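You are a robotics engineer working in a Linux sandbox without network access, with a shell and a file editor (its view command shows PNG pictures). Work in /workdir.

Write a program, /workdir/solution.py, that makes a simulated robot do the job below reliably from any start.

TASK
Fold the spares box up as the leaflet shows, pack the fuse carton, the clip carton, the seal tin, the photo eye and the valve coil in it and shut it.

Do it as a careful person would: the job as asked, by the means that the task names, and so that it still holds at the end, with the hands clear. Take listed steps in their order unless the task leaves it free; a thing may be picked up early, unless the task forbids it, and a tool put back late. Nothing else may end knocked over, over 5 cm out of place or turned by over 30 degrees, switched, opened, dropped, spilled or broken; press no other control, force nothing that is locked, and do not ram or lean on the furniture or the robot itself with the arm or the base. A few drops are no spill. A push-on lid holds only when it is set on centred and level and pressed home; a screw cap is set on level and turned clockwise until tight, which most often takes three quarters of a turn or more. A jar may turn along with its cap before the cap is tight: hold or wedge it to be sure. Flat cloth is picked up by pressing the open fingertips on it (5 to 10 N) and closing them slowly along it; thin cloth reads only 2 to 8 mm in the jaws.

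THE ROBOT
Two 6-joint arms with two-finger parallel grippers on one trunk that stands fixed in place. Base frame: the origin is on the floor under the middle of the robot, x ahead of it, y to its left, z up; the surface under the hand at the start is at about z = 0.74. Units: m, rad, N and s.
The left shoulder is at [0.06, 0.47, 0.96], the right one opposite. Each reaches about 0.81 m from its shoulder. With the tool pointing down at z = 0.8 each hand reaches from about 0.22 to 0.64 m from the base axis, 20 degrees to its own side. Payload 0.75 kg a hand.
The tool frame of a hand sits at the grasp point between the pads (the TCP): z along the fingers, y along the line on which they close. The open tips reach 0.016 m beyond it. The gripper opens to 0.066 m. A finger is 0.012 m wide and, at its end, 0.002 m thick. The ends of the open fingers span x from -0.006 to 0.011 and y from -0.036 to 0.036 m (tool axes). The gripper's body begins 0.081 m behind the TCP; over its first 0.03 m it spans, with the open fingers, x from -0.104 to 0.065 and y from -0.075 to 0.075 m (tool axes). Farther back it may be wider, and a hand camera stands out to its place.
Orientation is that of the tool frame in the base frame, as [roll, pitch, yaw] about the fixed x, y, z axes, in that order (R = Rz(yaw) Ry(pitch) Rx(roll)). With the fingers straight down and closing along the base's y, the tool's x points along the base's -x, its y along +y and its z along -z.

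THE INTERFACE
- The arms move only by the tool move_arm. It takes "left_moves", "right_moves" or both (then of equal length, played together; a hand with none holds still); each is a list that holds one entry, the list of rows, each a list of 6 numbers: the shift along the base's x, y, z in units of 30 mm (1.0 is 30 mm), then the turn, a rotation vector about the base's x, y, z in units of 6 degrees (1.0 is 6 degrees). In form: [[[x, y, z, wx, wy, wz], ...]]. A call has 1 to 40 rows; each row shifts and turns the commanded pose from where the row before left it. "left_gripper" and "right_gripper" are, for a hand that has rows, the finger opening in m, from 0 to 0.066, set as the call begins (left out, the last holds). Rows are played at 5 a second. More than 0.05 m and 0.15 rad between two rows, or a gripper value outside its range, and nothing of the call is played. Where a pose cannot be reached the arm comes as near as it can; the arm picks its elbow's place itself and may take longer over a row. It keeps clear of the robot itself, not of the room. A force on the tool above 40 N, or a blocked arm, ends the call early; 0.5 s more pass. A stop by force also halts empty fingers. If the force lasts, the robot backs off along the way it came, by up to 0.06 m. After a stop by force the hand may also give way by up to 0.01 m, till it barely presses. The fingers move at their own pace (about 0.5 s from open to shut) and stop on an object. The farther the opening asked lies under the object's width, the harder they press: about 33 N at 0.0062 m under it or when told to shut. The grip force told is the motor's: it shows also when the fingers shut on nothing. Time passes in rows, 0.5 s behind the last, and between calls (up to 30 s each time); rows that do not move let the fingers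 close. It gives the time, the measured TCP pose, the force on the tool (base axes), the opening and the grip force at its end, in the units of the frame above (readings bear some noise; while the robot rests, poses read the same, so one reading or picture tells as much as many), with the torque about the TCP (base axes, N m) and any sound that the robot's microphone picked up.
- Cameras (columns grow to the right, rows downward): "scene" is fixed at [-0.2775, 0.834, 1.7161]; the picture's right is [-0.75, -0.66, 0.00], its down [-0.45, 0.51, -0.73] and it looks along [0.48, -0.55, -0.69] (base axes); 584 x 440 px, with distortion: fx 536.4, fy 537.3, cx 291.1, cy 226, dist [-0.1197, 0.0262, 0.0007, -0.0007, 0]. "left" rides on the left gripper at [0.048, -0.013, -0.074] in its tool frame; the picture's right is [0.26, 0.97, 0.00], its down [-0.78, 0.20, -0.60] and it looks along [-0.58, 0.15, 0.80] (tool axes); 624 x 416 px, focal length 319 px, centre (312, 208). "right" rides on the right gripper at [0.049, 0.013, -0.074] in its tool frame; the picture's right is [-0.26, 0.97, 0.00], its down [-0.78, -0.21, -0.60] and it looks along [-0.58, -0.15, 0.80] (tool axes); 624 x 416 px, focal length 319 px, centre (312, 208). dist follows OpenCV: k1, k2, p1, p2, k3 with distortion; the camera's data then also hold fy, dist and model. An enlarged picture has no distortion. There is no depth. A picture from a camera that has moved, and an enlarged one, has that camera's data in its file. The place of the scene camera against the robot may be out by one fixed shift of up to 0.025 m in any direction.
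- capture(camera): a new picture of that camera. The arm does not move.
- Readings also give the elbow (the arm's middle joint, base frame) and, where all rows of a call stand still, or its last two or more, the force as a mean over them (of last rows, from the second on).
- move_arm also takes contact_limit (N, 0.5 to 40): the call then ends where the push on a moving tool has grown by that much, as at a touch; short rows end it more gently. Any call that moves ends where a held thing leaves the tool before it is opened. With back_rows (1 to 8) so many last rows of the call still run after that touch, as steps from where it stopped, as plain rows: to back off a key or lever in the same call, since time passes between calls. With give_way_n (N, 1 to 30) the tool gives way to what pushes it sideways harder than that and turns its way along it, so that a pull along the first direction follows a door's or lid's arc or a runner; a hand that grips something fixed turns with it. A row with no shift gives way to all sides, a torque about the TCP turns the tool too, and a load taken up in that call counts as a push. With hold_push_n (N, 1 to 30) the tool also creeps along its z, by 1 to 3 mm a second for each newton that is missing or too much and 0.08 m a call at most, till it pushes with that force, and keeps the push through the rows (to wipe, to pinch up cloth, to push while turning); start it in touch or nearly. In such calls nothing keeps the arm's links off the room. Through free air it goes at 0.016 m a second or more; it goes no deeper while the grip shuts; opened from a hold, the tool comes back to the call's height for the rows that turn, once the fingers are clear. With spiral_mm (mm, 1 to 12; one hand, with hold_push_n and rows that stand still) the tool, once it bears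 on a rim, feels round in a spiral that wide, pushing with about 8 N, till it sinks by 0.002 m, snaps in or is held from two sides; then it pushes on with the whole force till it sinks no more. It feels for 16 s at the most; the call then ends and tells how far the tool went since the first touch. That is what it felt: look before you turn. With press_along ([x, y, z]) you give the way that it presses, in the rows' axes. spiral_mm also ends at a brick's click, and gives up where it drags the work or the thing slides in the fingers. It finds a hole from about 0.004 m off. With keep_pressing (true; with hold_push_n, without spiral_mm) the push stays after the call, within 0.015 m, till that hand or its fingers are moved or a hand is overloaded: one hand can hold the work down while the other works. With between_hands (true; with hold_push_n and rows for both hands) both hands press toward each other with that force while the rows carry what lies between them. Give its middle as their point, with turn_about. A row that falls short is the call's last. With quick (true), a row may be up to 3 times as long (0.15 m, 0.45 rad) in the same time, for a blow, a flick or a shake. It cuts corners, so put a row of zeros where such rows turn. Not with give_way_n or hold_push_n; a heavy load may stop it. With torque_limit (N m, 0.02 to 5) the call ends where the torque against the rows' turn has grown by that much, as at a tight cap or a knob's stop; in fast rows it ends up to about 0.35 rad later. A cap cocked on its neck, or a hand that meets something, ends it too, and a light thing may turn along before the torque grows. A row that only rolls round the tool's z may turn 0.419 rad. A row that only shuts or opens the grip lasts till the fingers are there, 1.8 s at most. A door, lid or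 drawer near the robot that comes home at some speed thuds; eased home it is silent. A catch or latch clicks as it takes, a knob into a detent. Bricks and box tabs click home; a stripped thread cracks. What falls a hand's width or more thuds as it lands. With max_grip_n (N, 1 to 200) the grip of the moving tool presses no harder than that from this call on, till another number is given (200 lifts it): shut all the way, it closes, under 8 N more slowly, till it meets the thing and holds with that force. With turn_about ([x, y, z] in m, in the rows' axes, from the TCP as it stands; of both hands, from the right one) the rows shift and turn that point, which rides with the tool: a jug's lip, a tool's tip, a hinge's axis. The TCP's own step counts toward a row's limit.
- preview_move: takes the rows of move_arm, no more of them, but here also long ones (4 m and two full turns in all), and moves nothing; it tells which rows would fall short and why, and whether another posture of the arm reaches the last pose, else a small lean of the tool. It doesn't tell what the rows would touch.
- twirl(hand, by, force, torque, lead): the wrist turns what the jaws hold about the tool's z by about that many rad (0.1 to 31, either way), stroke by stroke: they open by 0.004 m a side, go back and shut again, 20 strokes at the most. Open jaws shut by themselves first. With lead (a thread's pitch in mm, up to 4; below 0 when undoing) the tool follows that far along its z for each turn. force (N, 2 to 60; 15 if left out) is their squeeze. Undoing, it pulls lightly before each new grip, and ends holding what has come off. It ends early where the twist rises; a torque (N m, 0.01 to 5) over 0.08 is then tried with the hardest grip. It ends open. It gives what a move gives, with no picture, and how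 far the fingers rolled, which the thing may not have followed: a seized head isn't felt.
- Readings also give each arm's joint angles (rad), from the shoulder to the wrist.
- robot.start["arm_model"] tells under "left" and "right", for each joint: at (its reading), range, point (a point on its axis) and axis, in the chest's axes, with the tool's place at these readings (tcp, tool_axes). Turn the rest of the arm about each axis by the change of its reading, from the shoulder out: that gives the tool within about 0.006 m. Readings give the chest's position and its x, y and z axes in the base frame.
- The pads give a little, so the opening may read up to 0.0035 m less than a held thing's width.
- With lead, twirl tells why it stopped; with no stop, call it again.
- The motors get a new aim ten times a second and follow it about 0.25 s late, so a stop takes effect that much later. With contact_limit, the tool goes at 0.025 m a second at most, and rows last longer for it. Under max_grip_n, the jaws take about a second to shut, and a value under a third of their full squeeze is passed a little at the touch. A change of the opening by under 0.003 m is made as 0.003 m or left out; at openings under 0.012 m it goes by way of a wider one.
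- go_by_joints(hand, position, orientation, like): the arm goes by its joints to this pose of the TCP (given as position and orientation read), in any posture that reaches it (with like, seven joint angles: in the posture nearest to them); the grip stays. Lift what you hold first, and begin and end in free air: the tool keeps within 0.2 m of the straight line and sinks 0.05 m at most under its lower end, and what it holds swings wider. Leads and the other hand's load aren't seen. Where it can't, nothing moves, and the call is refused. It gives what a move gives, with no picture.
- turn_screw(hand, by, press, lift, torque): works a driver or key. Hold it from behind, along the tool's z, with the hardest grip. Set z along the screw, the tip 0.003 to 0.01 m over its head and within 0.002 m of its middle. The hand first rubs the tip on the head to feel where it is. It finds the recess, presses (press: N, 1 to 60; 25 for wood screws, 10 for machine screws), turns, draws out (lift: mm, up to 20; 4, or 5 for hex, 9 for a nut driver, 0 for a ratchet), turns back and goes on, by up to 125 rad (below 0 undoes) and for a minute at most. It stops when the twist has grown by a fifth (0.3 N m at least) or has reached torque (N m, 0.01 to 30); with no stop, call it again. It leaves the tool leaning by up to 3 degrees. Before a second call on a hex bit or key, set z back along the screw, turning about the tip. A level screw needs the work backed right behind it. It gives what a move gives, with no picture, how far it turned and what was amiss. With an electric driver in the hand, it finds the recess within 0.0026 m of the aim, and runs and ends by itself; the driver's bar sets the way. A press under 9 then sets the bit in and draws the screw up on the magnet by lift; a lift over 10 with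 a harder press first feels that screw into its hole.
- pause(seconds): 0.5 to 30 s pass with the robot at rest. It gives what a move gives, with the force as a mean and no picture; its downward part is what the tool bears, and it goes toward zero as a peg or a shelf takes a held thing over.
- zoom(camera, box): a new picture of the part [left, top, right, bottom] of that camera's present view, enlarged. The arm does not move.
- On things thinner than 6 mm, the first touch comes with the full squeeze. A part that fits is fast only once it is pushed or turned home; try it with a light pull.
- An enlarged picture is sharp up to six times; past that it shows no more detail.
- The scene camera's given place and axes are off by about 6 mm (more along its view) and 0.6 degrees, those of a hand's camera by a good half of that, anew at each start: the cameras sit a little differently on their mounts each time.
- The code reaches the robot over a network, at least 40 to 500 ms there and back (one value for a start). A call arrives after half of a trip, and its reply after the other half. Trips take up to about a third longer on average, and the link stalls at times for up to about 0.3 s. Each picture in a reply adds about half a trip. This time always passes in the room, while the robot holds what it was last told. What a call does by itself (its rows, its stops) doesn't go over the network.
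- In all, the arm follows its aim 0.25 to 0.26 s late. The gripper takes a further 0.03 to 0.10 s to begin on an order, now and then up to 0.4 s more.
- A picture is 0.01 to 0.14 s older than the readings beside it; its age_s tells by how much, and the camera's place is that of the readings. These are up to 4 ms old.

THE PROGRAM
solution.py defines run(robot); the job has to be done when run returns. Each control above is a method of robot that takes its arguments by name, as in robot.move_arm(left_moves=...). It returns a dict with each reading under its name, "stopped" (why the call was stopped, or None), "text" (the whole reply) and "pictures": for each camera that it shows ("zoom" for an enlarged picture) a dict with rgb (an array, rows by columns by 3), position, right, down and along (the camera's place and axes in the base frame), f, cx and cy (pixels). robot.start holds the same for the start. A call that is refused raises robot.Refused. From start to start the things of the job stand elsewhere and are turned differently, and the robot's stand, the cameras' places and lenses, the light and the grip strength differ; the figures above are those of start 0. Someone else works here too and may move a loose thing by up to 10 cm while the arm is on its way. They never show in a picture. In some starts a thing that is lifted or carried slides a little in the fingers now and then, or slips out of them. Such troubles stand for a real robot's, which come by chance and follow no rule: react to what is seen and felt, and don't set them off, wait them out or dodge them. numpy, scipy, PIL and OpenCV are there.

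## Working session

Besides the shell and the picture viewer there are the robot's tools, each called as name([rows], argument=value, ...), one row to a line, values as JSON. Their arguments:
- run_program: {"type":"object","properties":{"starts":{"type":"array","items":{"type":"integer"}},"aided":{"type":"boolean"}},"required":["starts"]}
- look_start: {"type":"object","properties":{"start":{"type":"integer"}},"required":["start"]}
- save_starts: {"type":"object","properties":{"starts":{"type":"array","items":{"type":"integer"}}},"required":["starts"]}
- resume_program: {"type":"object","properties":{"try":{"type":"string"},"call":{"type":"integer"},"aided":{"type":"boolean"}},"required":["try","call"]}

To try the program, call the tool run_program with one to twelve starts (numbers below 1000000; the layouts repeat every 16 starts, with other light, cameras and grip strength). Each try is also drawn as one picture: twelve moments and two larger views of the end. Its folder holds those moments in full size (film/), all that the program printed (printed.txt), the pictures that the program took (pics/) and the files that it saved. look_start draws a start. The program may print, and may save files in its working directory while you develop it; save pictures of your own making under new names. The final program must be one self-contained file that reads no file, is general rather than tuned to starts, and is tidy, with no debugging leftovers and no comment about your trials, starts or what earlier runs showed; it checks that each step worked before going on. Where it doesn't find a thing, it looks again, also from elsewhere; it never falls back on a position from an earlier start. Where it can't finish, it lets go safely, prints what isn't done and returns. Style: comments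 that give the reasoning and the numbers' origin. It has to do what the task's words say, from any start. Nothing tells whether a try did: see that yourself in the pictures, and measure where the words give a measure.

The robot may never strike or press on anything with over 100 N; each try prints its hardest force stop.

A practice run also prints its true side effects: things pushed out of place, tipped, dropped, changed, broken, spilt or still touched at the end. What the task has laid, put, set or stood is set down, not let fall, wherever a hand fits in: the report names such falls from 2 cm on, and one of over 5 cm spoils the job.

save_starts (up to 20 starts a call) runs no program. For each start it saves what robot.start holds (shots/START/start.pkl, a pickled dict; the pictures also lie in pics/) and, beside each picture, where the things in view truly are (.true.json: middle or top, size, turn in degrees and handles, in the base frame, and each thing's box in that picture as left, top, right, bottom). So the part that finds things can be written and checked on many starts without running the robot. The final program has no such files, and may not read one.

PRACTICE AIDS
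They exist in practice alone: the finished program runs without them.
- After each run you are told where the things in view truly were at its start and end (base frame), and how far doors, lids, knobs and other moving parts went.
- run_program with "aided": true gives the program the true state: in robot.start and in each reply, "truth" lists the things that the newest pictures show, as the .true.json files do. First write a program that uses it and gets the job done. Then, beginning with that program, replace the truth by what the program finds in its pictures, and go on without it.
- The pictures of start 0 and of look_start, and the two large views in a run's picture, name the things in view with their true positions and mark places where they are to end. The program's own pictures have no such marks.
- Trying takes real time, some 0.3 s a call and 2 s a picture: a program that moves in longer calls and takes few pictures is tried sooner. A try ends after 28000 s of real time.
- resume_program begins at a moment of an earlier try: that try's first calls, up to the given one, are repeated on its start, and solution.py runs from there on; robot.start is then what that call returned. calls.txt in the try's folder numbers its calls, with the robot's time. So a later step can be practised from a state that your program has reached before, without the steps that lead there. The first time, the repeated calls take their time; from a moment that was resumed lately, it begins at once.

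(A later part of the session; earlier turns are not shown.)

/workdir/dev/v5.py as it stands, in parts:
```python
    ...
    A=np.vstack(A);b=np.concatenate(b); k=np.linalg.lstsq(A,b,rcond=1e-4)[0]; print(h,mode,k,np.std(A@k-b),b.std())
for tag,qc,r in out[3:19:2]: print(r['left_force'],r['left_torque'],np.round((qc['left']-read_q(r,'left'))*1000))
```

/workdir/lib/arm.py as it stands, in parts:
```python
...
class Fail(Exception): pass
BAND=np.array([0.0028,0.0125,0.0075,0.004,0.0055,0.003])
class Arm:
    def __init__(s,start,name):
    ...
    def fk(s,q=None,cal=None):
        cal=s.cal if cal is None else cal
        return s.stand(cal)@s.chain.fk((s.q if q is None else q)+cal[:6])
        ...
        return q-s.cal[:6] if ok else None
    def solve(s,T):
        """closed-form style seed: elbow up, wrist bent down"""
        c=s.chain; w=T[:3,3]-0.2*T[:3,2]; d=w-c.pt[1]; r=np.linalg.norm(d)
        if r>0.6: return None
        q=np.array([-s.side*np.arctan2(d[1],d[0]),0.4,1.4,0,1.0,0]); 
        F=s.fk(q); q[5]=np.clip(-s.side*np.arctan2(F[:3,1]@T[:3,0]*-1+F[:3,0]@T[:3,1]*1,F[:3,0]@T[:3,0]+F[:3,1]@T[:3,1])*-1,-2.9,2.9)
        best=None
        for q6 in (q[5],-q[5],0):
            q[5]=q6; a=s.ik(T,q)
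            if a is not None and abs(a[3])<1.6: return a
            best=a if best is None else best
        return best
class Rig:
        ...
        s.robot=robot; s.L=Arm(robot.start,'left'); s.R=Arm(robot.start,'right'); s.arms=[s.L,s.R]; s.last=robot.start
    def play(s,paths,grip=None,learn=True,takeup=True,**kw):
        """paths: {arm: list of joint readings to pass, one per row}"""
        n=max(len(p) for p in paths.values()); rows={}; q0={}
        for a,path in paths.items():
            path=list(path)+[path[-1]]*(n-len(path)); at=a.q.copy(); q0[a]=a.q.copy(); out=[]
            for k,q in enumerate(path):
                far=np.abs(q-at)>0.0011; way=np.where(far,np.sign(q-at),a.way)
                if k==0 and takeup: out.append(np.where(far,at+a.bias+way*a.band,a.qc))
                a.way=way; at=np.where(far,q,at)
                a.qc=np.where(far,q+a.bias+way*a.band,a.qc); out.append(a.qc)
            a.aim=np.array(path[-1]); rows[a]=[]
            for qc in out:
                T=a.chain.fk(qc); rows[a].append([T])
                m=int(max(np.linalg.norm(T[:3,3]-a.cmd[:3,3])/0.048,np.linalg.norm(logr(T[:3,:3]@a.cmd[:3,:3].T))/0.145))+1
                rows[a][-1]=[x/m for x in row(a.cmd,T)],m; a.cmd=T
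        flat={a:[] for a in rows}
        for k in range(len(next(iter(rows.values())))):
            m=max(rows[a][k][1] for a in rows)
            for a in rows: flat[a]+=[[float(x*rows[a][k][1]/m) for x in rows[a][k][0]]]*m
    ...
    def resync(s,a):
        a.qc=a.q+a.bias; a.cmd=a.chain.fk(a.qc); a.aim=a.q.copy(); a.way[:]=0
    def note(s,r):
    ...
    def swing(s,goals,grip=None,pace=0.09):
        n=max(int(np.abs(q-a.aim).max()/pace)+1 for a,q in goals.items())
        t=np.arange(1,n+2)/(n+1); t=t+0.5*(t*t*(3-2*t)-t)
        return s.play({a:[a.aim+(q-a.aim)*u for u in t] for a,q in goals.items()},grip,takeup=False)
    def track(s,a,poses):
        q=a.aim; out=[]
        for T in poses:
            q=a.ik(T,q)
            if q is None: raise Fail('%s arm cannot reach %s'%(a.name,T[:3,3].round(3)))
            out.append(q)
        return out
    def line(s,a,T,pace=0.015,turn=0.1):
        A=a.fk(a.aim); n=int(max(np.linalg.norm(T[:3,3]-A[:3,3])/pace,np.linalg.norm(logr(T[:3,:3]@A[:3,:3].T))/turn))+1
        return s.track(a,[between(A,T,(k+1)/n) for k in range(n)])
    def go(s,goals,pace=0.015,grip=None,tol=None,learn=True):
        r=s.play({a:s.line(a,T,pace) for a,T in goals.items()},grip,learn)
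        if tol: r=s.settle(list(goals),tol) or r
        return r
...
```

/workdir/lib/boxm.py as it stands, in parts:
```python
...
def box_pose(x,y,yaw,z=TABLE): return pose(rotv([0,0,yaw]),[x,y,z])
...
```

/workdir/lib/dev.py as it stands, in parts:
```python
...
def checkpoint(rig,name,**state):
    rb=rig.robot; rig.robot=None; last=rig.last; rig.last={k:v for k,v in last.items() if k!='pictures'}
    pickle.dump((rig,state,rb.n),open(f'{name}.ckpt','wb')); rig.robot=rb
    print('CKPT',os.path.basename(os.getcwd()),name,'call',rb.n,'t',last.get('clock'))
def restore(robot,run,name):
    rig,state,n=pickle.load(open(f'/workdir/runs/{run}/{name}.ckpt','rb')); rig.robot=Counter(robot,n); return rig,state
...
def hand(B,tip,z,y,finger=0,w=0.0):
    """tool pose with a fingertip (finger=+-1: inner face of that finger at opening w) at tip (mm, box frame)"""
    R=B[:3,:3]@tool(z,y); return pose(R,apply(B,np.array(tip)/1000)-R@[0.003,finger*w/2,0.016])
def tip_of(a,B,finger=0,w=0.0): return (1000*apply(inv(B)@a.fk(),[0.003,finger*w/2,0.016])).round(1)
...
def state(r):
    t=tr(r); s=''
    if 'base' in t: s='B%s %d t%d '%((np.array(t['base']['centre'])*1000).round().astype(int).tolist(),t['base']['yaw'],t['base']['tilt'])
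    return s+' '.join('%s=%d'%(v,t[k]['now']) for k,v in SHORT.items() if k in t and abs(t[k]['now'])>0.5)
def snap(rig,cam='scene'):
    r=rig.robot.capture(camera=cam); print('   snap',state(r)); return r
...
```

View /workdir/runs/012_start2/film.png

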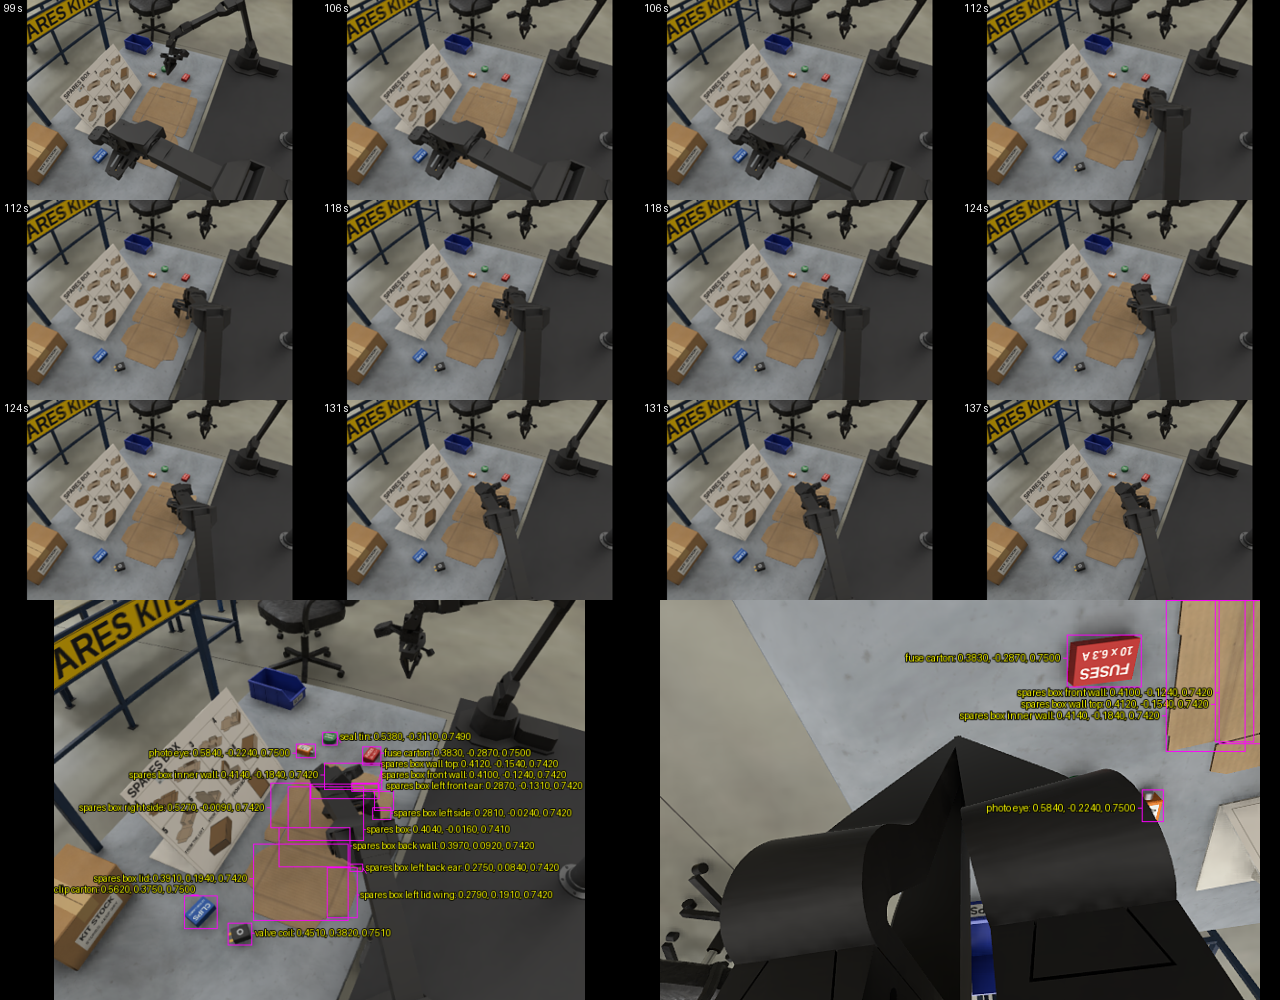

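```bash
cd /workdir; python - <<'E'
import re
s=open('lib/arm.py').read()
s=s.replace("BAND=np.array([0.0028,0.0125,0.0075,0.004,0.0055,0.003])","BAND=np.array([0.0028,0.0125,0.0075,0.004,0.0055,0.003])\nSTIFF=np.array([62,285,240,90,125,10.])")
s=s.replace('''    def play(s,paths,grip=None,learn=True,takeup=True,**kw):
        """paths: {arm: list of joint readings to pass, one per row}"""
        n=max(len(p) for p in paths.values()); rows={}; q0={}
        for a,path in paths.items():
            path=list(path)+[path[-1]]*(n-len(path)); at=a.q.copy(); q0[a]=a.q.copy(); out=[]
            for k,q in enumerate(path):
                far=np.abs(q-at)>0.0011; way=np.where(far,np.sign(q-at),a.way)
                if k==0 and takeup: out.append(np.where(far,at+a.bias+way*a.band,a.qc))
                a.way=way; at=np.where(far,q,at)
                a.qc=np.where(far,q+a.bias+way*a.band,a.qc); out.append(a.qc)
''','''    def play(s,paths,grip=None,learn=True,takeup=True,push=None,**kw):
        """paths: {arm: list of joint readings to pass, one per row}; push: {arm: force or list of forces at the tip}"""
        n=max(len(p) for p in paths.values()); rows={}; q0={}
        for a,path in paths.items():
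            path=list(path)+[path[-1]]*(n-len(path)); q0[a]=a.q.copy(); out=[]
            F=np.atleast_2d((push or {}).get(a,np.zeros(3))); load=getattr(a,'load',np.zeros(6)); a.qc=a.qc-load
            at=a.q.copy() if not load.any() else a.aim.copy()
            for k,q in enumerate(path):
                far=np.abs(q-at)>0.0011; way=np.where(far,np.sign(q-at),a.way)
                if k==0 and takeup: out.append(np.where(far,at+a.bias+way*a.band,a.qc)+load)
                a.way=way; at=np.where(far,q,at); f=F[min(k,len(F)-1)]
                load=a.strain(q,f) if f.any() else np.zeros(6)
                a.qc=np.where(far,q+a.bias+way*a.band,a.qc); out.append(a.qc+load)
            a.load=load; a.qc=a.qc+load; learn=learn and not load.any()
''')
s=s.replace('''    def solve(s,T):''','''    def strain(s,q,f):
        T,J=s.chain.jac(q); r=T[:3,:3]@getattr(s,'touch',np.array([0.003,0,0.016]))
        return J.T@np.r_[f,np.cross(r,f)]/STIFF
    def solve(s,T):''')
s=s.replace("a.qc=a.q+a.bias; a.cmd=a.chain.fk(a.qc); a.aim=a.q.copy(); a.way[:]=0","a.qc=a.q.copy(); a.cmd=a.chain.fk(a.qc); a.aim=a.q.copy(); a.way[:]=0; a.load=np.zeros(6)")
s=s.replace("def go(s,goals,pace=0.015,grip=None,tol=None,learn=True):\n        r=s.play({a:s.line(a,T,pace) for a,T in goals.items()},grip,learn)","def go(s,goals,pace=0.015,grip=None,tol=None,learn=True,**kw):\n        r=s.play({a:s.line(a,T,pace) for a,T in goals.items()},grip,learn,**kw)")
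open('lib/arm.py','w').write(s)
E
cat > solution.py <<'E'
import sys; sys.path.insert(0,'/workdir')
from lib.dev import *
def run(robot):
    rig,st=restore(robot,'007_start2','cal'); B=box_pose(*st['b']); L,R=rig.L,rig.R
    def hl(phi,z,w=0.066,x=-88,y=40):
        s,c=np.sin(np.radians(phi)),np.cos(np.radians(phi))
        return hand(B,[x,y,z],[-s,-0.15,-c],[c,0,-s],1,w)
    def rep(n,r): print(n,'in',tip_of(L,B,1,L.width),'out',tip_of(L,B,-1,L.width),'w %.1f'%(L.width*1000),r['left_grip_force'],r['left_force'],state(r))
    rig.swing({L:L.solve(hl(-2,50))},{L:0.066}); print(L.aim.round(2))
    rig.go({L:hl(-1.7,10)},tol=0.001)
    snap(rig)
    rep('down',rig.go({L:hl(-1.7,4)},pace=0.003,learn=False))
    L.touch=np.array([0.003,0.03,0.016]); P={L:[0,0,-18]}
    rep('press',rig.play({L:[L.aim]*2},push=P,takeup=False))
    checkpoint(rig,'down',**st)
    rep('grip',rig.play({L:rig.line(L,hl(-1.7,4,0.061))*3},{L:0.035},push=P,max_grip_n=8))
    w=L.width
    rep('turn',rig.play({L:rig.track(L,[hl(p,4,w-0.004*p/40) for p in np.linspace(0,40,9)])},push=P))
    rep('hold',rig.play({L:[L.aim]},push=P,takeup=False))
    rep('open',rig.play({L:rig.line(L,hl(40,4,0.066))*3},{L:0.066},push=P))
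    rep('pause',rig.robot.pause(seconds=5));snap(rig)
E
```

```text
(no output)
```

resume_program(try="007_start2", call=51, aided=true)

```text
start 2: the program ran to its end; ended at 128 s after 14 calls; force stops 0; side effects: kit carton is still touched; picture: runs/014_start2/film.png
truly, at the start (base frame, m): spares box middle [0.397, -0.009, 0.741], turned 2.0 degrees; fuse carton middle [0.383, -0.287, 0.75], turned -97.0 degrees; spares box inside top [0.397, -0.008, 0.743], turned 2.0 degrees; clip carton middle [0.562, 0.375, 0.75], turned 79.0 degrees; seal tin middle [0.538, -0.311, 0.749], turned -177.0 degrees; photo eye middle [0.584, -0.224, 0.75], turned 178.0 degrees; valve coil middle [0.451, 0.382, 0.751], turned 46.0 degrees; spares box left front ear middle [0.279, -0.122, 0.741], turned to -0.0 degrees (shut 90.0, open 0.0); spares box wall top middle [0.403, -0.147, 0.741], turned to -0.0 degrees (shut 90.0, open 0.0); spares box front wall middle [0.402, -0.117, 0.741], turned to -0.0 degrees (shut 90.0, open 0.0); spares box inner wall middle [0.404, -0.177, 0.741], turned to -0.0 degrees (shut 90.0, open 0.0); spares box left back ear middle [0.27, 0.093, 0.741], turned to 0.0 degrees (shut 90.0, open 0.0); spares box left side middle [0.274, -0.014, 0.741], turned to 0.0 degrees (shut 90.0, open 0.0); spares box back wall middle [0.393, 0.099, 0.741], turned to -0.0 degrees (shut 90.0, open 0.0); spares box left lid wing middle [0.276, 0.2, 0.741], turned to 0.0 degrees (shut 90.0, open 0.0); spares box lid middle [0.388, 0.202, 0.741], turned to 0.0 degrees (shut 90.0, open 0.0)
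truly, at the end (base frame, m): spares box middle [0.394, -0.009, 0.741], turned 2.0 degrees; fuse carton middle [0.383, -0.287, 0.75], turned -97.0 degrees; clip carton middle [0.562, 0.375, 0.75], turned 79.0 degrees; seal tin middle [0.538, -0.311, 0.749], turned -177.0 degrees; photo eye middle [0.584, -0.224, 0.75], turned 178.0 degrees; valve coil middle [0.451, 0.382, 0.751], turned 46.0 degrees; spares box left side middle [0.271, -0.014, 0.744], turned to 5.1 degrees (shut 90.0, open 0.0); spares box left back ear middle [0.267, 0.094, 0.744], turned to 0.0 degrees (shut 90.0, open 0.0); spares box back wall middle [0.389, 0.099, 0.742], turned to 0.1 degrees (shut 90.0, open 0.0); spares box left front ear middle [0.275, -0.121, 0.744], turned to 0.0 degrees (shut 90.0, open 0.0); spares box left lid wing middle [0.273, 0.201, 0.742], turned to 0.0 degrees (shut 90.0, open 0.0); spares box front wall middle [0.398, -0.117, 0.742], turned to 0.1 degrees (shut 90.0, open 0.0); spares box lid middle [0.385, 0.202, 0.742], turned to -0.1 degrees (shut 90.0, open 0.0); spares box wall top middle [0.399, -0.147, 0.742], turned to 0.0 degrees (shut 90.0, open 0.0); spares box right side middle [0.517, -0.004, 0.742], turned to 0.0 degrees (shut 90.0, open 0.0); spares box inner wall middle [0.4, -0.176, 0.742], turned to -0.0 degrees (shut 90.0, open 0.0)
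truly, parts that move: spares box left front ear turns from 90 (shut) to 0 (open) degrees: -0 at the start, -0 to -0 on the way, 0 at the end; spares box wall top turns from 90 (shut) to 0 (open) degrees: -0 at the start, -0 to -0 on the way, 0 at the end; spares box front wall turns from 90 (shut) to 0 (open) degrees: -0 at the start, -0 to 0.1 on the way, 0.1 at the end; spares box inner wall turns from 90 (shut) to 0 (open) degrees: -0 at the start, -0 to -0 on the way, -0 at the end; spares box left back ear turns from 90 (shut) to 0 (open) degrees: 0 at the start, 0 to 0 on the way, 0 at the end; spares box left side turns from 90 (shut) to 0 (open) degrees: 0 at the start, 0 to 5.1 on the way, 5.1 at the end; spares box back wall turns from 90 (shut) to 0 (open) degrees: -0 at the start, -0 to 0.1 on the way, 0.1 at the end; spares box left lid wing turns from 90 (shut) to 0 (open) degrees: 0 at the start, 0 to 0 on the way, 0 at the end
[ 1.08  0.59  1.59  0.1   0.83 -0.46]
   snap B[397, -9, 741] 2 t0 
down in [-88.   39.6   6.2] out [-153.8   39.     4.3] w 65.9 0.1 [0.6, -0.5, 2.0] B[397, -9, 741] 2 t0 
press in [-88.6  40.4   4.2] out [-154.4   40.3    2.3] w 65.9 0.3 [-1.3, 1.7, 19.1] B[397, -9, 741] 2 t0 
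CKPT 014_start2 down call 59 t 115.4
grip in [-88.7  40.4   4.8] out [-149.8   40.6    2.7] w 61.1 9.1 [-2.3, 2.6, 19.8] B[397, -9, 741] 2 t0 
turn in [-91.8  43.2   4.8] out [-120.2   42.3   28.4] w 37.0 0.1 [3.1, -3.8, 11.5] B[393, -8, 741] 2 t0 sL=5
hold in [-92.7  43.9   4.9] out [-119.3   42.8   27.3] w 34.8 0.0 [-1.3, 1.8, 14.6] B[392, -7, 741] 2 t0 sL=5
open in [-91.2  42.5   4.7] out [-140.    39.6   46.1] w 64.0 0.1 [2.9, -1.8, 15.7] B[394, -9, 741] 2 t0 sL=5
pause in [-91.2  42.5   4.7] out [-140.    39.6   46.1] w 64.0 0.1 [1.2, 0.0, 17.3] B[394, -9, 741] 2 t0 sL=5
   snap B[394, -9, 741] 2 t0 sL=5
```

```bash
cd /workdir; python - <<'E'
import pickle,numpy as np
np.set_printoptions(linewidth=200,suppress=True,precision=1)
o=pickle.load(open('runs/013_start2/out.pkl','rb'))
for r in o:
    if r[2][:2]==(0,0): print(r[0],r[1],r[2],r[6][:3],r[8])
E
cat > solution.py <<'E'
import sys; sys.path.insert(0,'/workdir')
from lib.dev import *
def run(robot):
    rig,st=restore(robot,'014_start2','down'); B=box_pose(*st['b']); L,R=rig.L,rig.R
    def hl(phi,z,w=0.066,x=-88,y=40):
        s,c=np.sin(np.radians(phi)),np.cos(np.radians(phi))
        return hand(B,[x,y,z],[-s,-0.15,-c],[c,0,-s],1,w)
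    def rep(n,r): print(n,'in',tip_of(L,B,1,L.width),'out',tip_of(L,B,-1,L.width),'w %.1f'%(L.width*1000),r['left_grip_force'],r['left_force'],state(r))
    P={L:[0,0,-22]}
    L.touch=np.array([0.003,0.0,0.016])
    rep('tilt',rig.play({L:rig.line(L,hl(-3.2,4.5,0.066))*2},push=P))
    rep('grip',rig.play({L:rig.line(L,hl(-3.2,4.5,0.061))*3},{L:0.045},push=P,max_grip_n=10))
    w=L.width
    L.touch=np.array([0.003,0.03,0.016])
    rep('turn',rig.play({L:rig.track(L,[hl(p,4,w-0.004*p/40) for p in np.linspace(4,36,5)])},push=P))
    rep('open',rig.play({L:rig.line(L,hl(36,4,0.066))*3},{L:0.066},push=P))
    rep('back',rig.play({L:rig.line(L,hl(-3,4,0.066))},push=P))
    checkpoint(rig,'one',**st)
    rep('grip',rig.play({L:rig.line(L,hl(-3,4.5,0.061))*3},{L:0.030},push=P,max_grip_n=10))
    w=L.width
    rep('turn',rig.play({L:rig.track(L,[hl(p,4,w-0.004*p/40) for p in np.linspace(4,36,5)])},push=P))
    rep('open',rig.play({L:rig.line(L,hl(36,4,0.066))*3},{L:0.066},push=P))
    rep('back',rig.play({L:rig.line(L,hl(-3,4,0.066))},push=P))
    checkpoint(rig,'two',**st)
E
```

```text
0 left (0, 0, 2) [-3.2 -0.3  1.7] [520.7 471.9 742.7]
0 right (0, 0, 2) [ 1.7 -0.4  2.3] [ 519.3 -470.3  742.8]
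0 left (0, 0, -1) [-4.3  1.7  7.3] [521.3 471.1 740.4]
0 right (0, 0, -1) [-4.9  0.2  2.5] [ 520.4 -469.4  740.5]
0 left (0, 0, -4) [-6.4  0.7 11.4] [521.8 471.1 740.4]
0 right (0, 0, -4) [-8.5 -0.4  7.4] [ 520.6 -469.   740. ]
0 left (0, 0, -7) [-9.2  0.6 16.8] [521.5 470.8 739.9]
0 right (0, 0, -7) [-9.3  0.6 14.5] [ 521.8 -468.9  740.2]
0 left (0, 0, -10) [-12.9  -0.2  23.2] [521.5 470.7 739.9]
0 right (0, 0, -10) [-11.6  -0.2  19.4] [ 521.6 -468.9  739.8]
0 left (0, 0, -12) [-18.2   1.1  26.7] [522.  470.7 740.1]
0 right (0, 0, -12) [-14.1   0.5  23.2] [ 522.  -469.   739.7]
0 left (0, 0, -6) [ 1.2 -0.4  6.7] [523.9 468.8 739.9]
0 right (0, 0, -6) [1.  0.6 8.7] [ 522.8 -468.2  740.2]
0 left (0, 0, 0) [ 6.9  0.5 -0.7] [521.8 468.6 740.3]
0 right (0, 0, 0) [ 9.2  0.5 -0.2] [ 522.2 -468.   740.2]
1 left (0, 0, 2) [-5.3  2.1  7.8] [328.7 400.4 741.4]
1 right (0, 0, 2) [-3.3  0.4  6.5] [ 331.6 -398.9  741.8]
1 left (0, 0, -1) [-9.3  1.4 18.8] [329.4 399.9 741.2]
1 right (0, 0, -1) [-8.5 -2.  20.2] [ 331.9 -398.2  741.6]
1 left (0, 0, -4) [-12.8   1.1  30.5] [329.6 400.  741. ]
1 right (0, 0, -4) [-5.9  2.2 28.6] [ 332.2 -398.3  741.4]
1 left (0, 0, -7) [-2.2  0.4  9. ] [329.  400.4 741.4]
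1 right (0, 0, -7) [-3.1 -0.7  9. ] [ 331.5 -398.9  741.5]
1 left (0, 0, -10) [-8.8  2.9 25.8] [329.1 399.7 741.1]
1 right (0, 0, -10) [-3.2 -1.8  8.9] [ 332.  -398.5  741.9]
1 left (0, 0, -12) [-1.6  0.5  9.5] [329.6 400.1 741.5]
1 right (0, 0, -12) [-3.4  0.2 10.8] [ 332.2 -398.1  742. ]
1 left (0, 0, -6) [-3.2  2.3  3. ] [328.7 400.5 741.3]
1 right (0, 0, -6) [-2.9 -0.4  9.9] [ 331.9 -398.4  741.7]
1 left (0, 0, 0) [-9.1  1.2 23.6] [329.6 399.8 741.2]
1 right (0, 0, 0) [-0.6  1.1 20. ] [ 331.8 -398.8  741.5]
```

resume_program(try="014_start2", call=59, aided=true)

```text
start 2: the program ran to its end; ended at 130 s after 9 calls; force stops 2, the hardest at 47 N; side effects: kit carton is still touched; picture: runs/015_start2/film.png
truly, at the start (base frame, m): spares box middle [0.397, -0.009, 0.741], turned 2.0 degrees; fuse carton middle [0.383, -0.287, 0.75], turned -97.0 degrees; spares box inside top [0.397, -0.008, 0.743], turned 2.0 degrees; clip carton middle [0.562, 0.375, 0.75], turned 79.0 degrees; seal tin middle [0.538, -0.311, 0.749], turned -177.0 degrees; photo eye middle [0.584, -0.224, 0.75], turned 178.0 degrees; valve coil middle [0.451, 0.382, 0.751], turned 46.0 degrees; spares box left front ear middle [0.279, -0.122, 0.741], turned to -0.0 degrees (shut 90.0, open 0.0); spares box wall top middle [0.403, -0.147, 0.741], turned to -0.0 degrees (shut 90.0, open 0.0); spares box front wall middle [0.402, -0.117, 0.741], turned to -0.0 degrees (shut 90.0, open 0.0); spares box inner wall middle [0.404, -0.177, 0.741], turned to -0.0 degrees (shut 90.0, open 0.0); spares box left back ear middle [0.27, 0.093, 0.741], turned to 0.0 degrees (shut 90.0, open 0.0); spares box left side middle [0.274, -0.014, 0.741], turned to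 0.0 degrees (shut 90.0, open 0.0); spares box back wall middle [0.393, 0.099, 0.741], turned to -0.0 degrees (shut 90.0, open 0.0); spares box left lid wing middle [0.276, 0.2, 0.741], turned to 0.0 degrees (shut 90.0, open 0.0); spares box lid middle [0.388, 0.202, 0.741], turned to 0.0 degrees (shut 90.0, open 0.0)
truly, at the end (base frame, m): spares box middle [0.396, -0.014, 0.741], turned 3.0 degrees; fuse carton middle [0.383, -0.287, 0.75], turned -97.0 degrees; spares box inside top [0.396, -0.013, 0.743], turned 3.0 degrees; clip carton middle [0.562, 0.375, 0.75], turned 79.0 degrees; seal tin middle [0.538, -0.311, 0.749], turned -177.0 degrees; photo eye middle [0.584, -0.224, 0.75], turned 178.0 degrees; valve coil middle [0.451, 0.382, 0.751], turned 46.0 degrees; spares box left side middle [0.275, -0.02, 0.753], turned to 24.5 degrees (shut 90.0, open 0.0); spares box left back ear middle [0.271, 0.088, 0.752], turned to 0.0 degrees (shut 90.0, open 0.0); spares box back wall middle [0.391, 0.094, 0.742], turned to 0.1 degrees (shut 90.0, open 0.0); spares box left lid wing middle [0.274, 0.195, 0.742], turned to 0.0 degrees (shut 90.0, open 0.0); spares box front wall middle [0.401, -0.122, 0.742], turned to 0.2 degrees (shut 90.0, open 0.0); spares box lid middle [0.386, 0.197, 0.742], turned to -0.1 degrees (shut 90.0, open 0.0); spares box wall top middle [0.402, -0.152, 0.742], turned to 0.0 degrees (shut 90.0, open 0.0); spares box inner wall middle [0.404, -0.182, 0.742], turned to 0.0 degrees (shut 90.0, open 0.0); spares box right side middle [0.519, -0.009, 0.742], turned to 0.0 degrees (shut 90.0, open 0.0)
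truly, parts that move: spares box left front ear turns from 90 (shut) to 0 (open) degrees: -0 at the start, -0 to -0 on the way, 0 at the end; spares box wall top turns from 90 (shut) to 0 (open) degrees: -0 at the start, -0 to -0 on the way, 0 at the end; spares box front wall turns from 90 (shut) to 0 (open) degrees: -0 at the start, -0 to 0.2 on the way, 0.2 at the end; spares box inner wall turns from 90 (shut) to 0 (open) degrees: -0 at the start, -0 to -0 on the way, 0 at the end; spares box left back ear turns from 90 (shut) to 0 (open) degrees: 0 at the start, 0 to 0 on the way, 0 at the end; spares box left side turns from 90 (shut) to 0 (open) degrees: 0 at the start, 0 to 56.6 on the way, 24.5 at the end; spares box back wall turns from 90 (shut) to 0 (open) degrees: -0 at the start, -0 to 0.2 on the way, 0.1 at the end; spares box left lid wing turns from 90 (shut) to 0 (open) degrees: 0 at the start, 0 to 0 on the way, 0 at the end
tilt in [-88.5  41.7   5.7] out [-153.9   40.4    2.4] w 65.5 0.0 [4.3, -7.1, 13.2] B[397, -8, 742] 2 t0 
grip in [-95.   42.    4.3] out [-152.6   41.6    1.5] w 57.7 8.9 [-5.1, 6.2, 22.8] B[394, -9, 741] 2 t0 
turn in [-97.   41.4   4.4] out [-139.5   41.4   35.8] w 52.9 7.5 [-10.2, 11.7, 28.7] B[394, -10, 741] 2 t0 sL=41
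STOPPED stopped in row 1 (left hand): the force on the tool passed its limit at 47 N (the readings are from after the stop); the commanded pose is now the measured one
open in [-96.4  40.8   5.6] out [-146.1   38.7   44.1] w 62.9 0.0 [0.5, -1.3, -2.4] B[394, -10, 742] 2 t0 sL=16
back in [-96.3  38.5   5.1] out [-155.    38.1    2.1] w 58.8 0.2 [0.0, -1.7, 18.0] B[395, -10, 741] 2 t0 sL=16
CKPT 015_start2 one call 64 t 123.3
grip in [-101.9   37.     4.9] out [-152.5   37.6    2.1] w 50.7 9.8 [-7.4, 8.4, 27.2] B[390, -12, 741] 2 t0 sL=16
turn in [-98.4  34.8   5.1] out [-137.4   35.6   33.3] w 48.1 8.8 [-12.0, 12.9, 30.0] B[393, -14, 741] 3 t0 sL=56
STOPPED stopped in row 2 (left hand): the force on the tool passed its limit at 45 N (the readings are from after the stop); the commanded pose is now the measured one
open in [-98.2  32.7   6.8] out [-147.2   32.1   43.2] w 61.1 0.1 [-6.0, 6.1, 1.4] B[396, -16, 742] 3 t0 sL=24
back in [-97.7  33.1   4.9] out [-152.7   33.2    2. ] w 55.1 0.1 [2.0, -8.1, 13.4] B[396, -14, 741] 3 t0 sL=24
CKPT 015_start2 two call 68 t 129.7
```

```bash
cd /workdir
cat > solution.py <<'E'
import sys; sys.path.insert(0,'/workdir')
from lib.dev import *
def run(robot):
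    rig,st=restore(robot,'015_start2','two'); B=box_pose(0.397,-0.0115,np.radians(3)); L,R=rig.L,rig.R
    def rep(n,r): print(n,'out',tip_of(L,B,-1,L.width),'R',tip_of(R,B),'w %.1f'%(L.width*1000),np.round(r['left_force']),np.round(r['right_force']),'t%.1f'%r['clock'],state(r))
    def pad(th,tilt,h=12,y=45,w=0.066):
        t=np.radians(th); e=np.array([-96.4-53.6*np.cos(t)-1.5*np.sin(t),y,1.5+53.6*np.sin(t)-1.5*np.cos(t)])
        s,c=np.sin(np.radians(tilt)),np.cos(np.radians(tilt)); z=np.array([s,-0.3,-c])
        if th<90-tilt+6: tip=e+h*np.array([np.sin(np.radians(tilt+6)),0,-np.cos(np.radians(tilt+6))])
        else: tip=e-h*np.array([-np.cos(t),0,np.sin(t)])
        return hand(B,tip,z,[c,0,s],-1,w)
    rig.go({L:pad(24,10)},grip={L:0.066},learn=False)
    hold=lambda z:hand(B,[30,-45,z],[0.3,0.45,-1],[0,1,0])
    rig.swing({R:R.solve(hold(40))}); rig.go({R:hold(8)},tol=0.002)
    rep('hold',rig.play({R:rig.line(R,hold(4))},push={R:[0,0,-22]}))
    checkpoint(rig,'held',**st)
    def fold(a,b,F,hold=0):
        ths=np.linspace(a,b,int(abs(b-a)/8)+2)
        f=lambda th,k:k*np.array([np.sin(np.radians(th)),0,np.cos(np.radians(th))])
        rep('fold %d'%b,rig.play({L:rig.track(L,[pad(t,10) for t in ths])},push={L:[f(t,F) for t in ths]}))
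        if hold: rep('wait',rig.robot.pause(seconds=hold))
        back=b*0.35
        rep('back',rig.play({L:rig.track(L,[pad(t,10) for t in np.linspace(b,back,6)])},learn=False))
        return back
    a=fold(24,70,4)
    a=fold(a,70,4,10)
    a=fold(a,90,4)
    a=fold(a,115,4)
    a=fold(a,115,4,10)
    rep('wait',rig.robot.pause(seconds=20))
E
```

```text
(no output)
```

resume_program(try="015_start2", call=68, aided=true)

```text
start 2: the program ran to its end; ended at 202 s after 17 calls; force stops 2, the hardest at 47 N; side effects: kit carton is still touched; picture: runs/016_start2/film.png
truly, at the start (base frame, m): spares box middle [0.397, -0.009, 0.741], turned 2.0 degrees; fuse carton middle [0.383, -0.287, 0.75], turned -97.0 degrees; spares box inside top [0.397, -0.008, 0.743], turned 2.0 degrees; clip carton middle [0.562, 0.375, 0.75], turned 79.0 degrees; seal tin middle [0.538, -0.311, 0.749], turned -177.0 degrees; photo eye middle [0.584, -0.224, 0.75], turned 178.0 degrees; valve coil middle [0.451, 0.382, 0.751], turned 46.0 degrees; spares box left front ear middle [0.279, -0.122, 0.741], turned to -0.0 degrees (shut 90.0, open 0.0); spares box wall top middle [0.403, -0.147, 0.741], turned to -0.0 degrees (shut 90.0, open 0.0); spares box front wall middle [0.402, -0.117, 0.741], turned to -0.0 degrees (shut 90.0, open 0.0); spares box inner wall middle [0.404, -0.177, 0.741], turned to -0.0 degrees (shut 90.0, open 0.0); spares box left back ear middle [0.27, 0.093, 0.741], turned to 0.0 degrees (shut 90.0, open 0.0); spares box left side middle [0.274, -0.014, 0.741], turned to 0.0 degrees (shut 90.0, open 0.0); spares box back wall middle [0.393, 0.099, 0.741], turned to -0.0 degrees (shut 90.0, open 0.0); spares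 box left lid wing middle [0.276, 0.2, 0.741], turned to 0.0 degrees (shut 90.0, open 0.0); spares box lid middle [0.388, 0.202, 0.741], turned to 0.0 degrees (shut 90.0, open 0.0)
truly, at the end (base frame, m): spares box middle [0.398, -0.013, 0.741], turned 2.0 degrees; fuse carton middle [0.383, -0.287, 0.75], turned -97.0 degrees; spares box inside top [0.398, -0.012, 0.743], turned 2.0 degrees; clip carton middle [0.562, 0.375, 0.75], turned 79.0 degrees; seal tin middle [0.538, -0.311, 0.749], turned -177.0 degrees; photo eye middle [0.584, -0.224, 0.75], turned 178.0 degrees; valve coil middle [0.451, 0.382, 0.751], turned 46.0 degrees; spares box left side middle [0.293, -0.018, 0.767], turned to 70.5 degrees (shut 90.0, open 0.0); spares box front wall middle [0.403, -0.122, 0.742], turned to 0.2 degrees (shut 90.0, open 0.0); spares box left back ear middle [0.288, 0.09, 0.766], turned to 0.0 degrees (shut 90.0, open 0.0); spares box wall top middle [0.404, -0.151, 0.742], turned to 0.0 degrees (shut 90.0, open 0.0); spares box right side middle [0.521, -0.008, 0.741], turned to 0.0 degrees (shut 90.0, open 0.0); spares box right front ear middle [0.526, -0.116, 0.742], turned to 0.0 degrees (shut 90.0, open 0.0); spares box inner wall middle [0.405, -0.181, 0.742], turned to -0.0 degrees (shut 90.0, open 0.0); spares box back wall middle [0.394, 0.095, 0.741], turned to 0.0 degrees (shut 90.0, open 0.0); spares box left front ear middle [0.297, -0.125, 0.766], turned to 0.0 degrees (shut 90.0, open 0.0)
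truly, parts that move: spares box left front ear turns from 90 (shut) to 0 (open) degrees: -0 at the start, -0 to -0 on the way, 0 at the end; spares box wall top turns from 90 (shut) to 0 (open) degrees: -0 at the start, -0 to -0 on the way, 0 at the end; spares box front wall turns from 90 (shut) to 0 (open) degrees: -0 at the start, -0 to 0.2 on the way, 0.2 at the end; spares box inner wall turns from 90 (shut) to 0 (open) degrees: -0 at the start, -0 to -0 on the way, -0 at the end; spares box left back ear turns from 90 (shut) to 0 (open) degrees: 0 at the start, 0 to 0 on the way, 0 at the end; spares box left side turns from 90 (shut) to 0 (open) degrees: 0 at the start, 0 to 120 on the way, 70.5 at the end; spares box back wall turns from 90 (shut) to 0 (open) degrees: -0 at the start, -0 to 0.2 on the way, 0 at the end; spares box left lid wing turns from 90 (shut) to 0 (open) degrees: 0 at the start, 0 to 0 on the way, 0 at the end
hold out [-141.3   39.    11.3] R [ 29.7 -45.7   4.5] w 65.9 [ 2. -5. -3.] [-3. -3. 30.] t137.0 B[397, -14, 741] 3 t0 sL=24
CKPT 016_start2 held call 72 t 137.0
fold 70 out [-109.5   38.8   40.3] R [ 29.4 -45.8   4.3] w 65.9 [-3. -1. -6.] [-3. -4. 26.] t139.1 B[397, -14, 741] 3 t0 sL=72
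back out [-139.5   39.4   13.4] R [ 29.7 -45.5   4.6] w 65.9 [ 0. -1.  3.] [-3. -4. 28.] t141.1 B[397, -14, 741] 3 t0 sL=34
fold 70 out [-106.9   41.2   39.2] R [ 29.7 -45.5   4.6] w 65.9 [-4. -0. -7.] [-3. -4. 27.] t143.3 B[397, -14, 741] 3 t0 sL=75
wait out [-106.9   41.2   39.2] R [ 29.7 -45.5   4.6] w 65.9 [-2.  0. -5.] [-2. -4. 28.] t153.8 B[398, -14, 741] 2 t0 sL=79
back out [-140.2   39.7   13.1] R [ 30.3 -45.6   5. ] w 65.9 [ 1. -1.  2.] [-3. -4. 28.] t155.8 B[398, -14, 741] 2 t0 sL=45
fold 90 out [-94.8  40.6  43.4] R [ 30.3 -45.6   5. ] w 65.9 [-8.  7.  0.] [-1. -2. 28.] t158.7 B[398, -14, 741] 2 t0 sL=92
back out [-137.5   39.5   17.7] R [ 30.3 -45.6   5. ] w 65.9 [ 0. -0.  2.] [-3. -5. 28.] t160.7 B[398, -14, 741] 2 t0 sL=48
fold 115 out [-76.8  40.9  39.4] R [ 30.3 -45.6   5. ] w 65.9 [-8.  6.  2.] [-1. -3. 26.] t163.8 B[398, -14, 741] 2 t0 sL=118
back out [-132.5   38.7   25.6] R [ 30.3 -45.6   5. ] w 65.9 [ 0. -2.  2.] [-2. -3. 29.] t165.8 B[398, -14, 741] 2 t0 sL=59
fold 115 out [-76.3  41.4  40.3] R [ 30.  -45.9   3.9] w 65.9 [-7.  6.  2.] [-2. -3. 27.] t168.8 B[398, -14, 741] 2 t0 sL=118
wait out [-76.3  41.4  40.3] R [ 30.  -45.9   3.9] w 65.9 [-5.  3.  1.] [-2. -2. 28.] t179.3 B[398, -13, 741] 2 t0 sL=120
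back out [-132.9   39.5   26.2] R [ 30.  -45.9   3.9] w 65.9 [ 0. -2.  2.] [-1. -3. 28.] t181.3 B[398, -13, 741] 2 t0 sL=70
wait out [-132.9   39.5   26.2] R [ 30.  -45.9   3.9] w 65.9 [-0.  0.  0.] [-2. -2. 27.] t201.9 B[398, -13, 741] 2 t0 sL=70
```

```bash
cd /workdir; python - <<'E'
s=open('solution.py').read()
a=s.index("    rig.go({L:pad(24,10)}"); b=s.index("    def fold(")
s=s[:a]+s[b:]
s=s.replace("'015_start2','two'","'016_start2','held'")
a=s.index("    a=fold(24,70,4)")
s=s[:a]+'''    a=fold(24,115,4)
    a=fold(a,115,4,3)
    a=fold(a,115,4,10)
    a=fold(a,115,4,30)
    a=fold(a,115,4,30)
    a=fold(a,135,4)
    a=fold(a,135,4,10)
    a=fold(a,150,4)
    a=fold(a,150,4,10)
    rep('wait',rig.robot.pause(seconds=30))
'''
s=s.replace("back=b*0.35","back=b*0.45")
s=s.replace("def rep(n,r): print(n,'out',tip_of(L,B,-1,L.width),'R',tip_of(R,B),'w %.1f'%(L.width*1000),np.round(r['left_force']),np.round(r['right_force']),'t%.1f'%r['clock'],state(r))","def rep(n,r): print(n,tip_of(L,B,-1,L.width),np.round(r['left_force']),'t%.1f'%r['clock'],state(r))")
open('solution.py','w').write(s)
E
```

```text
(no output)
```

resume_program(try="016_start2", call=72, aided=true)

```text
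start 2: the program ran to its end; ended at 308 s after 25 calls; force stops 0; side effects: kit carton is still touched; picture: runs/017_start2/film.png
truly, at the start (base frame, m): spares box middle [0.397, -0.009, 0.741], turned 2.0 degrees; fuse carton middle [0.383, -0.287, 0.75], turned -97.0 degrees; spares box inside top [0.397, -0.008, 0.743], turned 2.0 degrees; clip carton middle [0.562, 0.375, 0.75], turned 79.0 degrees; seal tin middle [0.538, -0.311, 0.749], turned -177.0 degrees; photo eye middle [0.584, -0.224, 0.75], turned 178.0 degrees; valve coil middle [0.451, 0.382, 0.751], turned 46.0 degrees; spares box left front ear middle [0.279, -0.122, 0.741], turned to -0.0 degrees (shut 90.0, open 0.0); spares box wall top middle [0.403, -0.147, 0.741], turned to -0.0 degrees (shut 90.0, open 0.0); spares box front wall middle [0.402, -0.117, 0.741], turned to -0.0 degrees (shut 90.0, open 0.0); spares box inner wall middle [0.404, -0.177, 0.741], turned to -0.0 degrees (shut 90.0, open 0.0); spares box left back ear middle [0.27, 0.093, 0.741], turned to 0.0 degrees (shut 90.0, open 0.0); spares box left side middle [0.274, -0.014, 0.741], turned to 0.0 degrees (shut 90.0, open 0.0); spares box back wall middle [0.393, 0.099, 0.741], turned to -0.0 degrees (shut 90.0, open 0.0); spares box left lid wing middle [0.276, 0.2, 0.741], turned to 0.0 degrees (shut 90.0, open 0.0); spares box lid middle [0.388, 0.202, 0.741], turned to 0.0 degrees (shut 90.0, open 0.0)
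truly, at the end (base frame, m): spares box middle [0.399, -0.014, 0.741], turned 2.0 degrees; fuse carton middle [0.383, -0.287, 0.75], turned -97.0 degrees; spares box inside top [0.399, -0.012, 0.743], turned 2.0 degrees; clip carton middle [0.562, 0.375, 0.75], turned 79.0 degrees; seal tin middle [0.538, -0.311, 0.749], turned -177.0 degrees; photo eye middle [0.584, -0.224, 0.75], turned 178.0 degrees; valve coil middle [0.451, 0.382, 0.751], turned 46.0 degrees; spares box left side middle [0.302, -0.017, 0.768], turned to 88.9 degrees (shut 90.0, open 0.0); spares box front wall middle [0.403, -0.122, 0.742], turned to 0.1 degrees (shut 90.0, open 0.0); spares box left back ear middle [0.289, 0.088, 0.768], turned to -18.5 degrees (shut 90.0, open 0.0); spares box wall top middle [0.405, -0.152, 0.742], turned to 0.0 degrees (shut 90.0, open 0.0); spares box right side middle [0.522, -0.009, 0.741], turned to 0.0 degrees (shut 90.0, open 0.0); spares box right front ear middle [0.526, -0.116, 0.742], turned to 0.0 degrees (shut 90.0, open 0.0); spares box inner wall middle [0.406, -0.181, 0.742], turned to -0.0 degrees (shut 90.0, open 0.0); spares box back wall middle [0.395, 0.095, 0.741], turned to 0.0 degrees (shut 90.0, open 0.0); spares box left front ear middle [0.297, -0.124, 0.768], turned to -18.5 degrees (shut 90.0, open 0.0)
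truly, parts that move: spares box left front ear turns from 90 (shut) to 0 (open) degrees: -0 at the start, -39 to -0 on the way, -18.5 at the end; spares box wall top turns from 90 (shut) to 0 (open) degrees: -0 at the start, -0 to -0 on the way, 0 at the end; spares box front wall turns from 90 (shut) to 0 (open) degrees: -0 at the start, -0 to 0.2 on the way, 0.1 at the end; spares box inner wall turns from 90 (shut) to 0 (open) degrees: -0 at the start, -0 to -0 on the way, -0 at the end; spares box left back ear turns from 90 (shut) to 0 (open) degrees: 0 at the start, -38.9 to 0 on the way, -18.5 at the end; spares box left side turns from 90 (shut) to 0 (open) degrees: 0 at the start, 0 to 149.4 on the way, 88.9 at the end; spares box back wall turns from 90 (shut) to 0 (open) degrees: -0 at the start, -0 to 0.1 on the way, 0 at the end; spares box left lid wing turns from 90 (shut) to 0 (open) degrees: 0 at the start, 0 to 0 on the way, 0 at the end
fold 115 [-78.2  39.6  40. ] [-7.  6.  2.] t140.3 B[397, -14, 741] 3 t0 sL=117
back [-125.5   39.    31.2] [ 1. -2.  1.] t142.3 B[397, -14, 741] 3 t0 sL=59
fold 115 [-74.9  41.1  39.4] [-8.  6.  2.] t144.9 B[397, -14, 741] 3 t0 sL=121
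wait [-74.9  41.1  39.4] [-7.  4.  1.] t148.4 B[398, -14, 741] 2 t0 sL=121
back [-125.5   39.9   30.6] [ 2. -1.  2.] t150.4 B[398, -14, 741] 2 t0 sL=69
fold 115 [-74.7  41.4  39.8] [-7.  5.  3.] t153.0 B[398, -14, 741] 2 t0 sL=120
wait [-74.7  41.4  39.8] [-6.  3.  2.] t163.6 B[398, -14, 741] 2 t0 sL=122
back [-125.7   38.8   30.5] [ 2. -3.  1.] t165.6 B[398, -14, 741] 2 t0 sL=72
fold 115 [-74.3  40.9  40.6] [-7.  6.  1.] t168.1 B[398, -14, 741] 2 t0 sL=120
wait [-74.3  40.9  40.6] [-4.  2.  2.] t198.7 B[398, -14, 741] 2 t0 sL=123
back [-125.6   38.6   30.4] [ 0. -1.  0.] t200.9 B[398, -13, 741] 2 t0 sL=72
fold 115 [-75.   40.8  41.3] [-8.  6.  2.] t203.4 B[398, -13, 741] 2 t0 sL=119
wait [-75.   40.8  41.3] [-4.  2.  2.] t234.0 B[399, -13, 741] 2 t0 sL=122
back [-125.4   39.1   32.1] [ 1. -2.  2.] t235.9 B[399, -13, 741] 2 t0 sL=72
fold 135 [-65.   40.3  32.8] [-8.  7.  6.] t239.1 B[399, -13, 741] 2 t0 sL=136 feL=-3 beL=-3
back [-119.    38.2   36.5] [ 5. -7. -2.] t241.1 B[399, -13, 741] 2 t0 sL=76 feL=0 beL=0
fold 135 [-64.   40.6  33.7] [-6.  7.  6.] t244.1 B[399, -13, 741] 2 t0 sL=136 feL=-3 beL=-3
wait [-64.   40.6  33.7] [-6.  5.  7.] t254.7 B[399, -13, 741] 2 t0 sL=138 feL=-7 beL=-7
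back [-119.6   38.4   35.8] [ 4. -6. -3.] t256.6 B[399, -13, 741] 2 t0 sL=82 feL=0 beL=0
fold 150 [-61.4  38.1  28.9] [-11.  13.  15.] t260.0 B[399, -13, 741] 2 t0 sL=143 feL=-16 beL=-16
back [-113.    38.4   38.6] [ 4. -6. -2.] t262.0 B[399, -13, 741] 2 t0 sL=83 feL=-7 beL=-7
fold 150 [-60.5  39.3  28.1] [-10.  10.  16.] t265.1 B[399, -13, 741] 2 t0 sL=145 feL=-21 beL=-21
wait [-60.5  39.3  28.1] [-8.  8.  9.] t275.7 B[399, -14, 741] 2 t0 sL=149 feL=-39 beL=-38
back [-113.3   38.2   38.4] [ 5. -6. -4.] t277.7 B[399, -14, 741] 2 t0 sL=89 feL=-18 beL=-18
wait [-113.3   38.2   38.4] [ 0. -2. -1.] t308.2 B[399, -14, 741] 2 t0 sL=88 feL=-18 beL=-18
```

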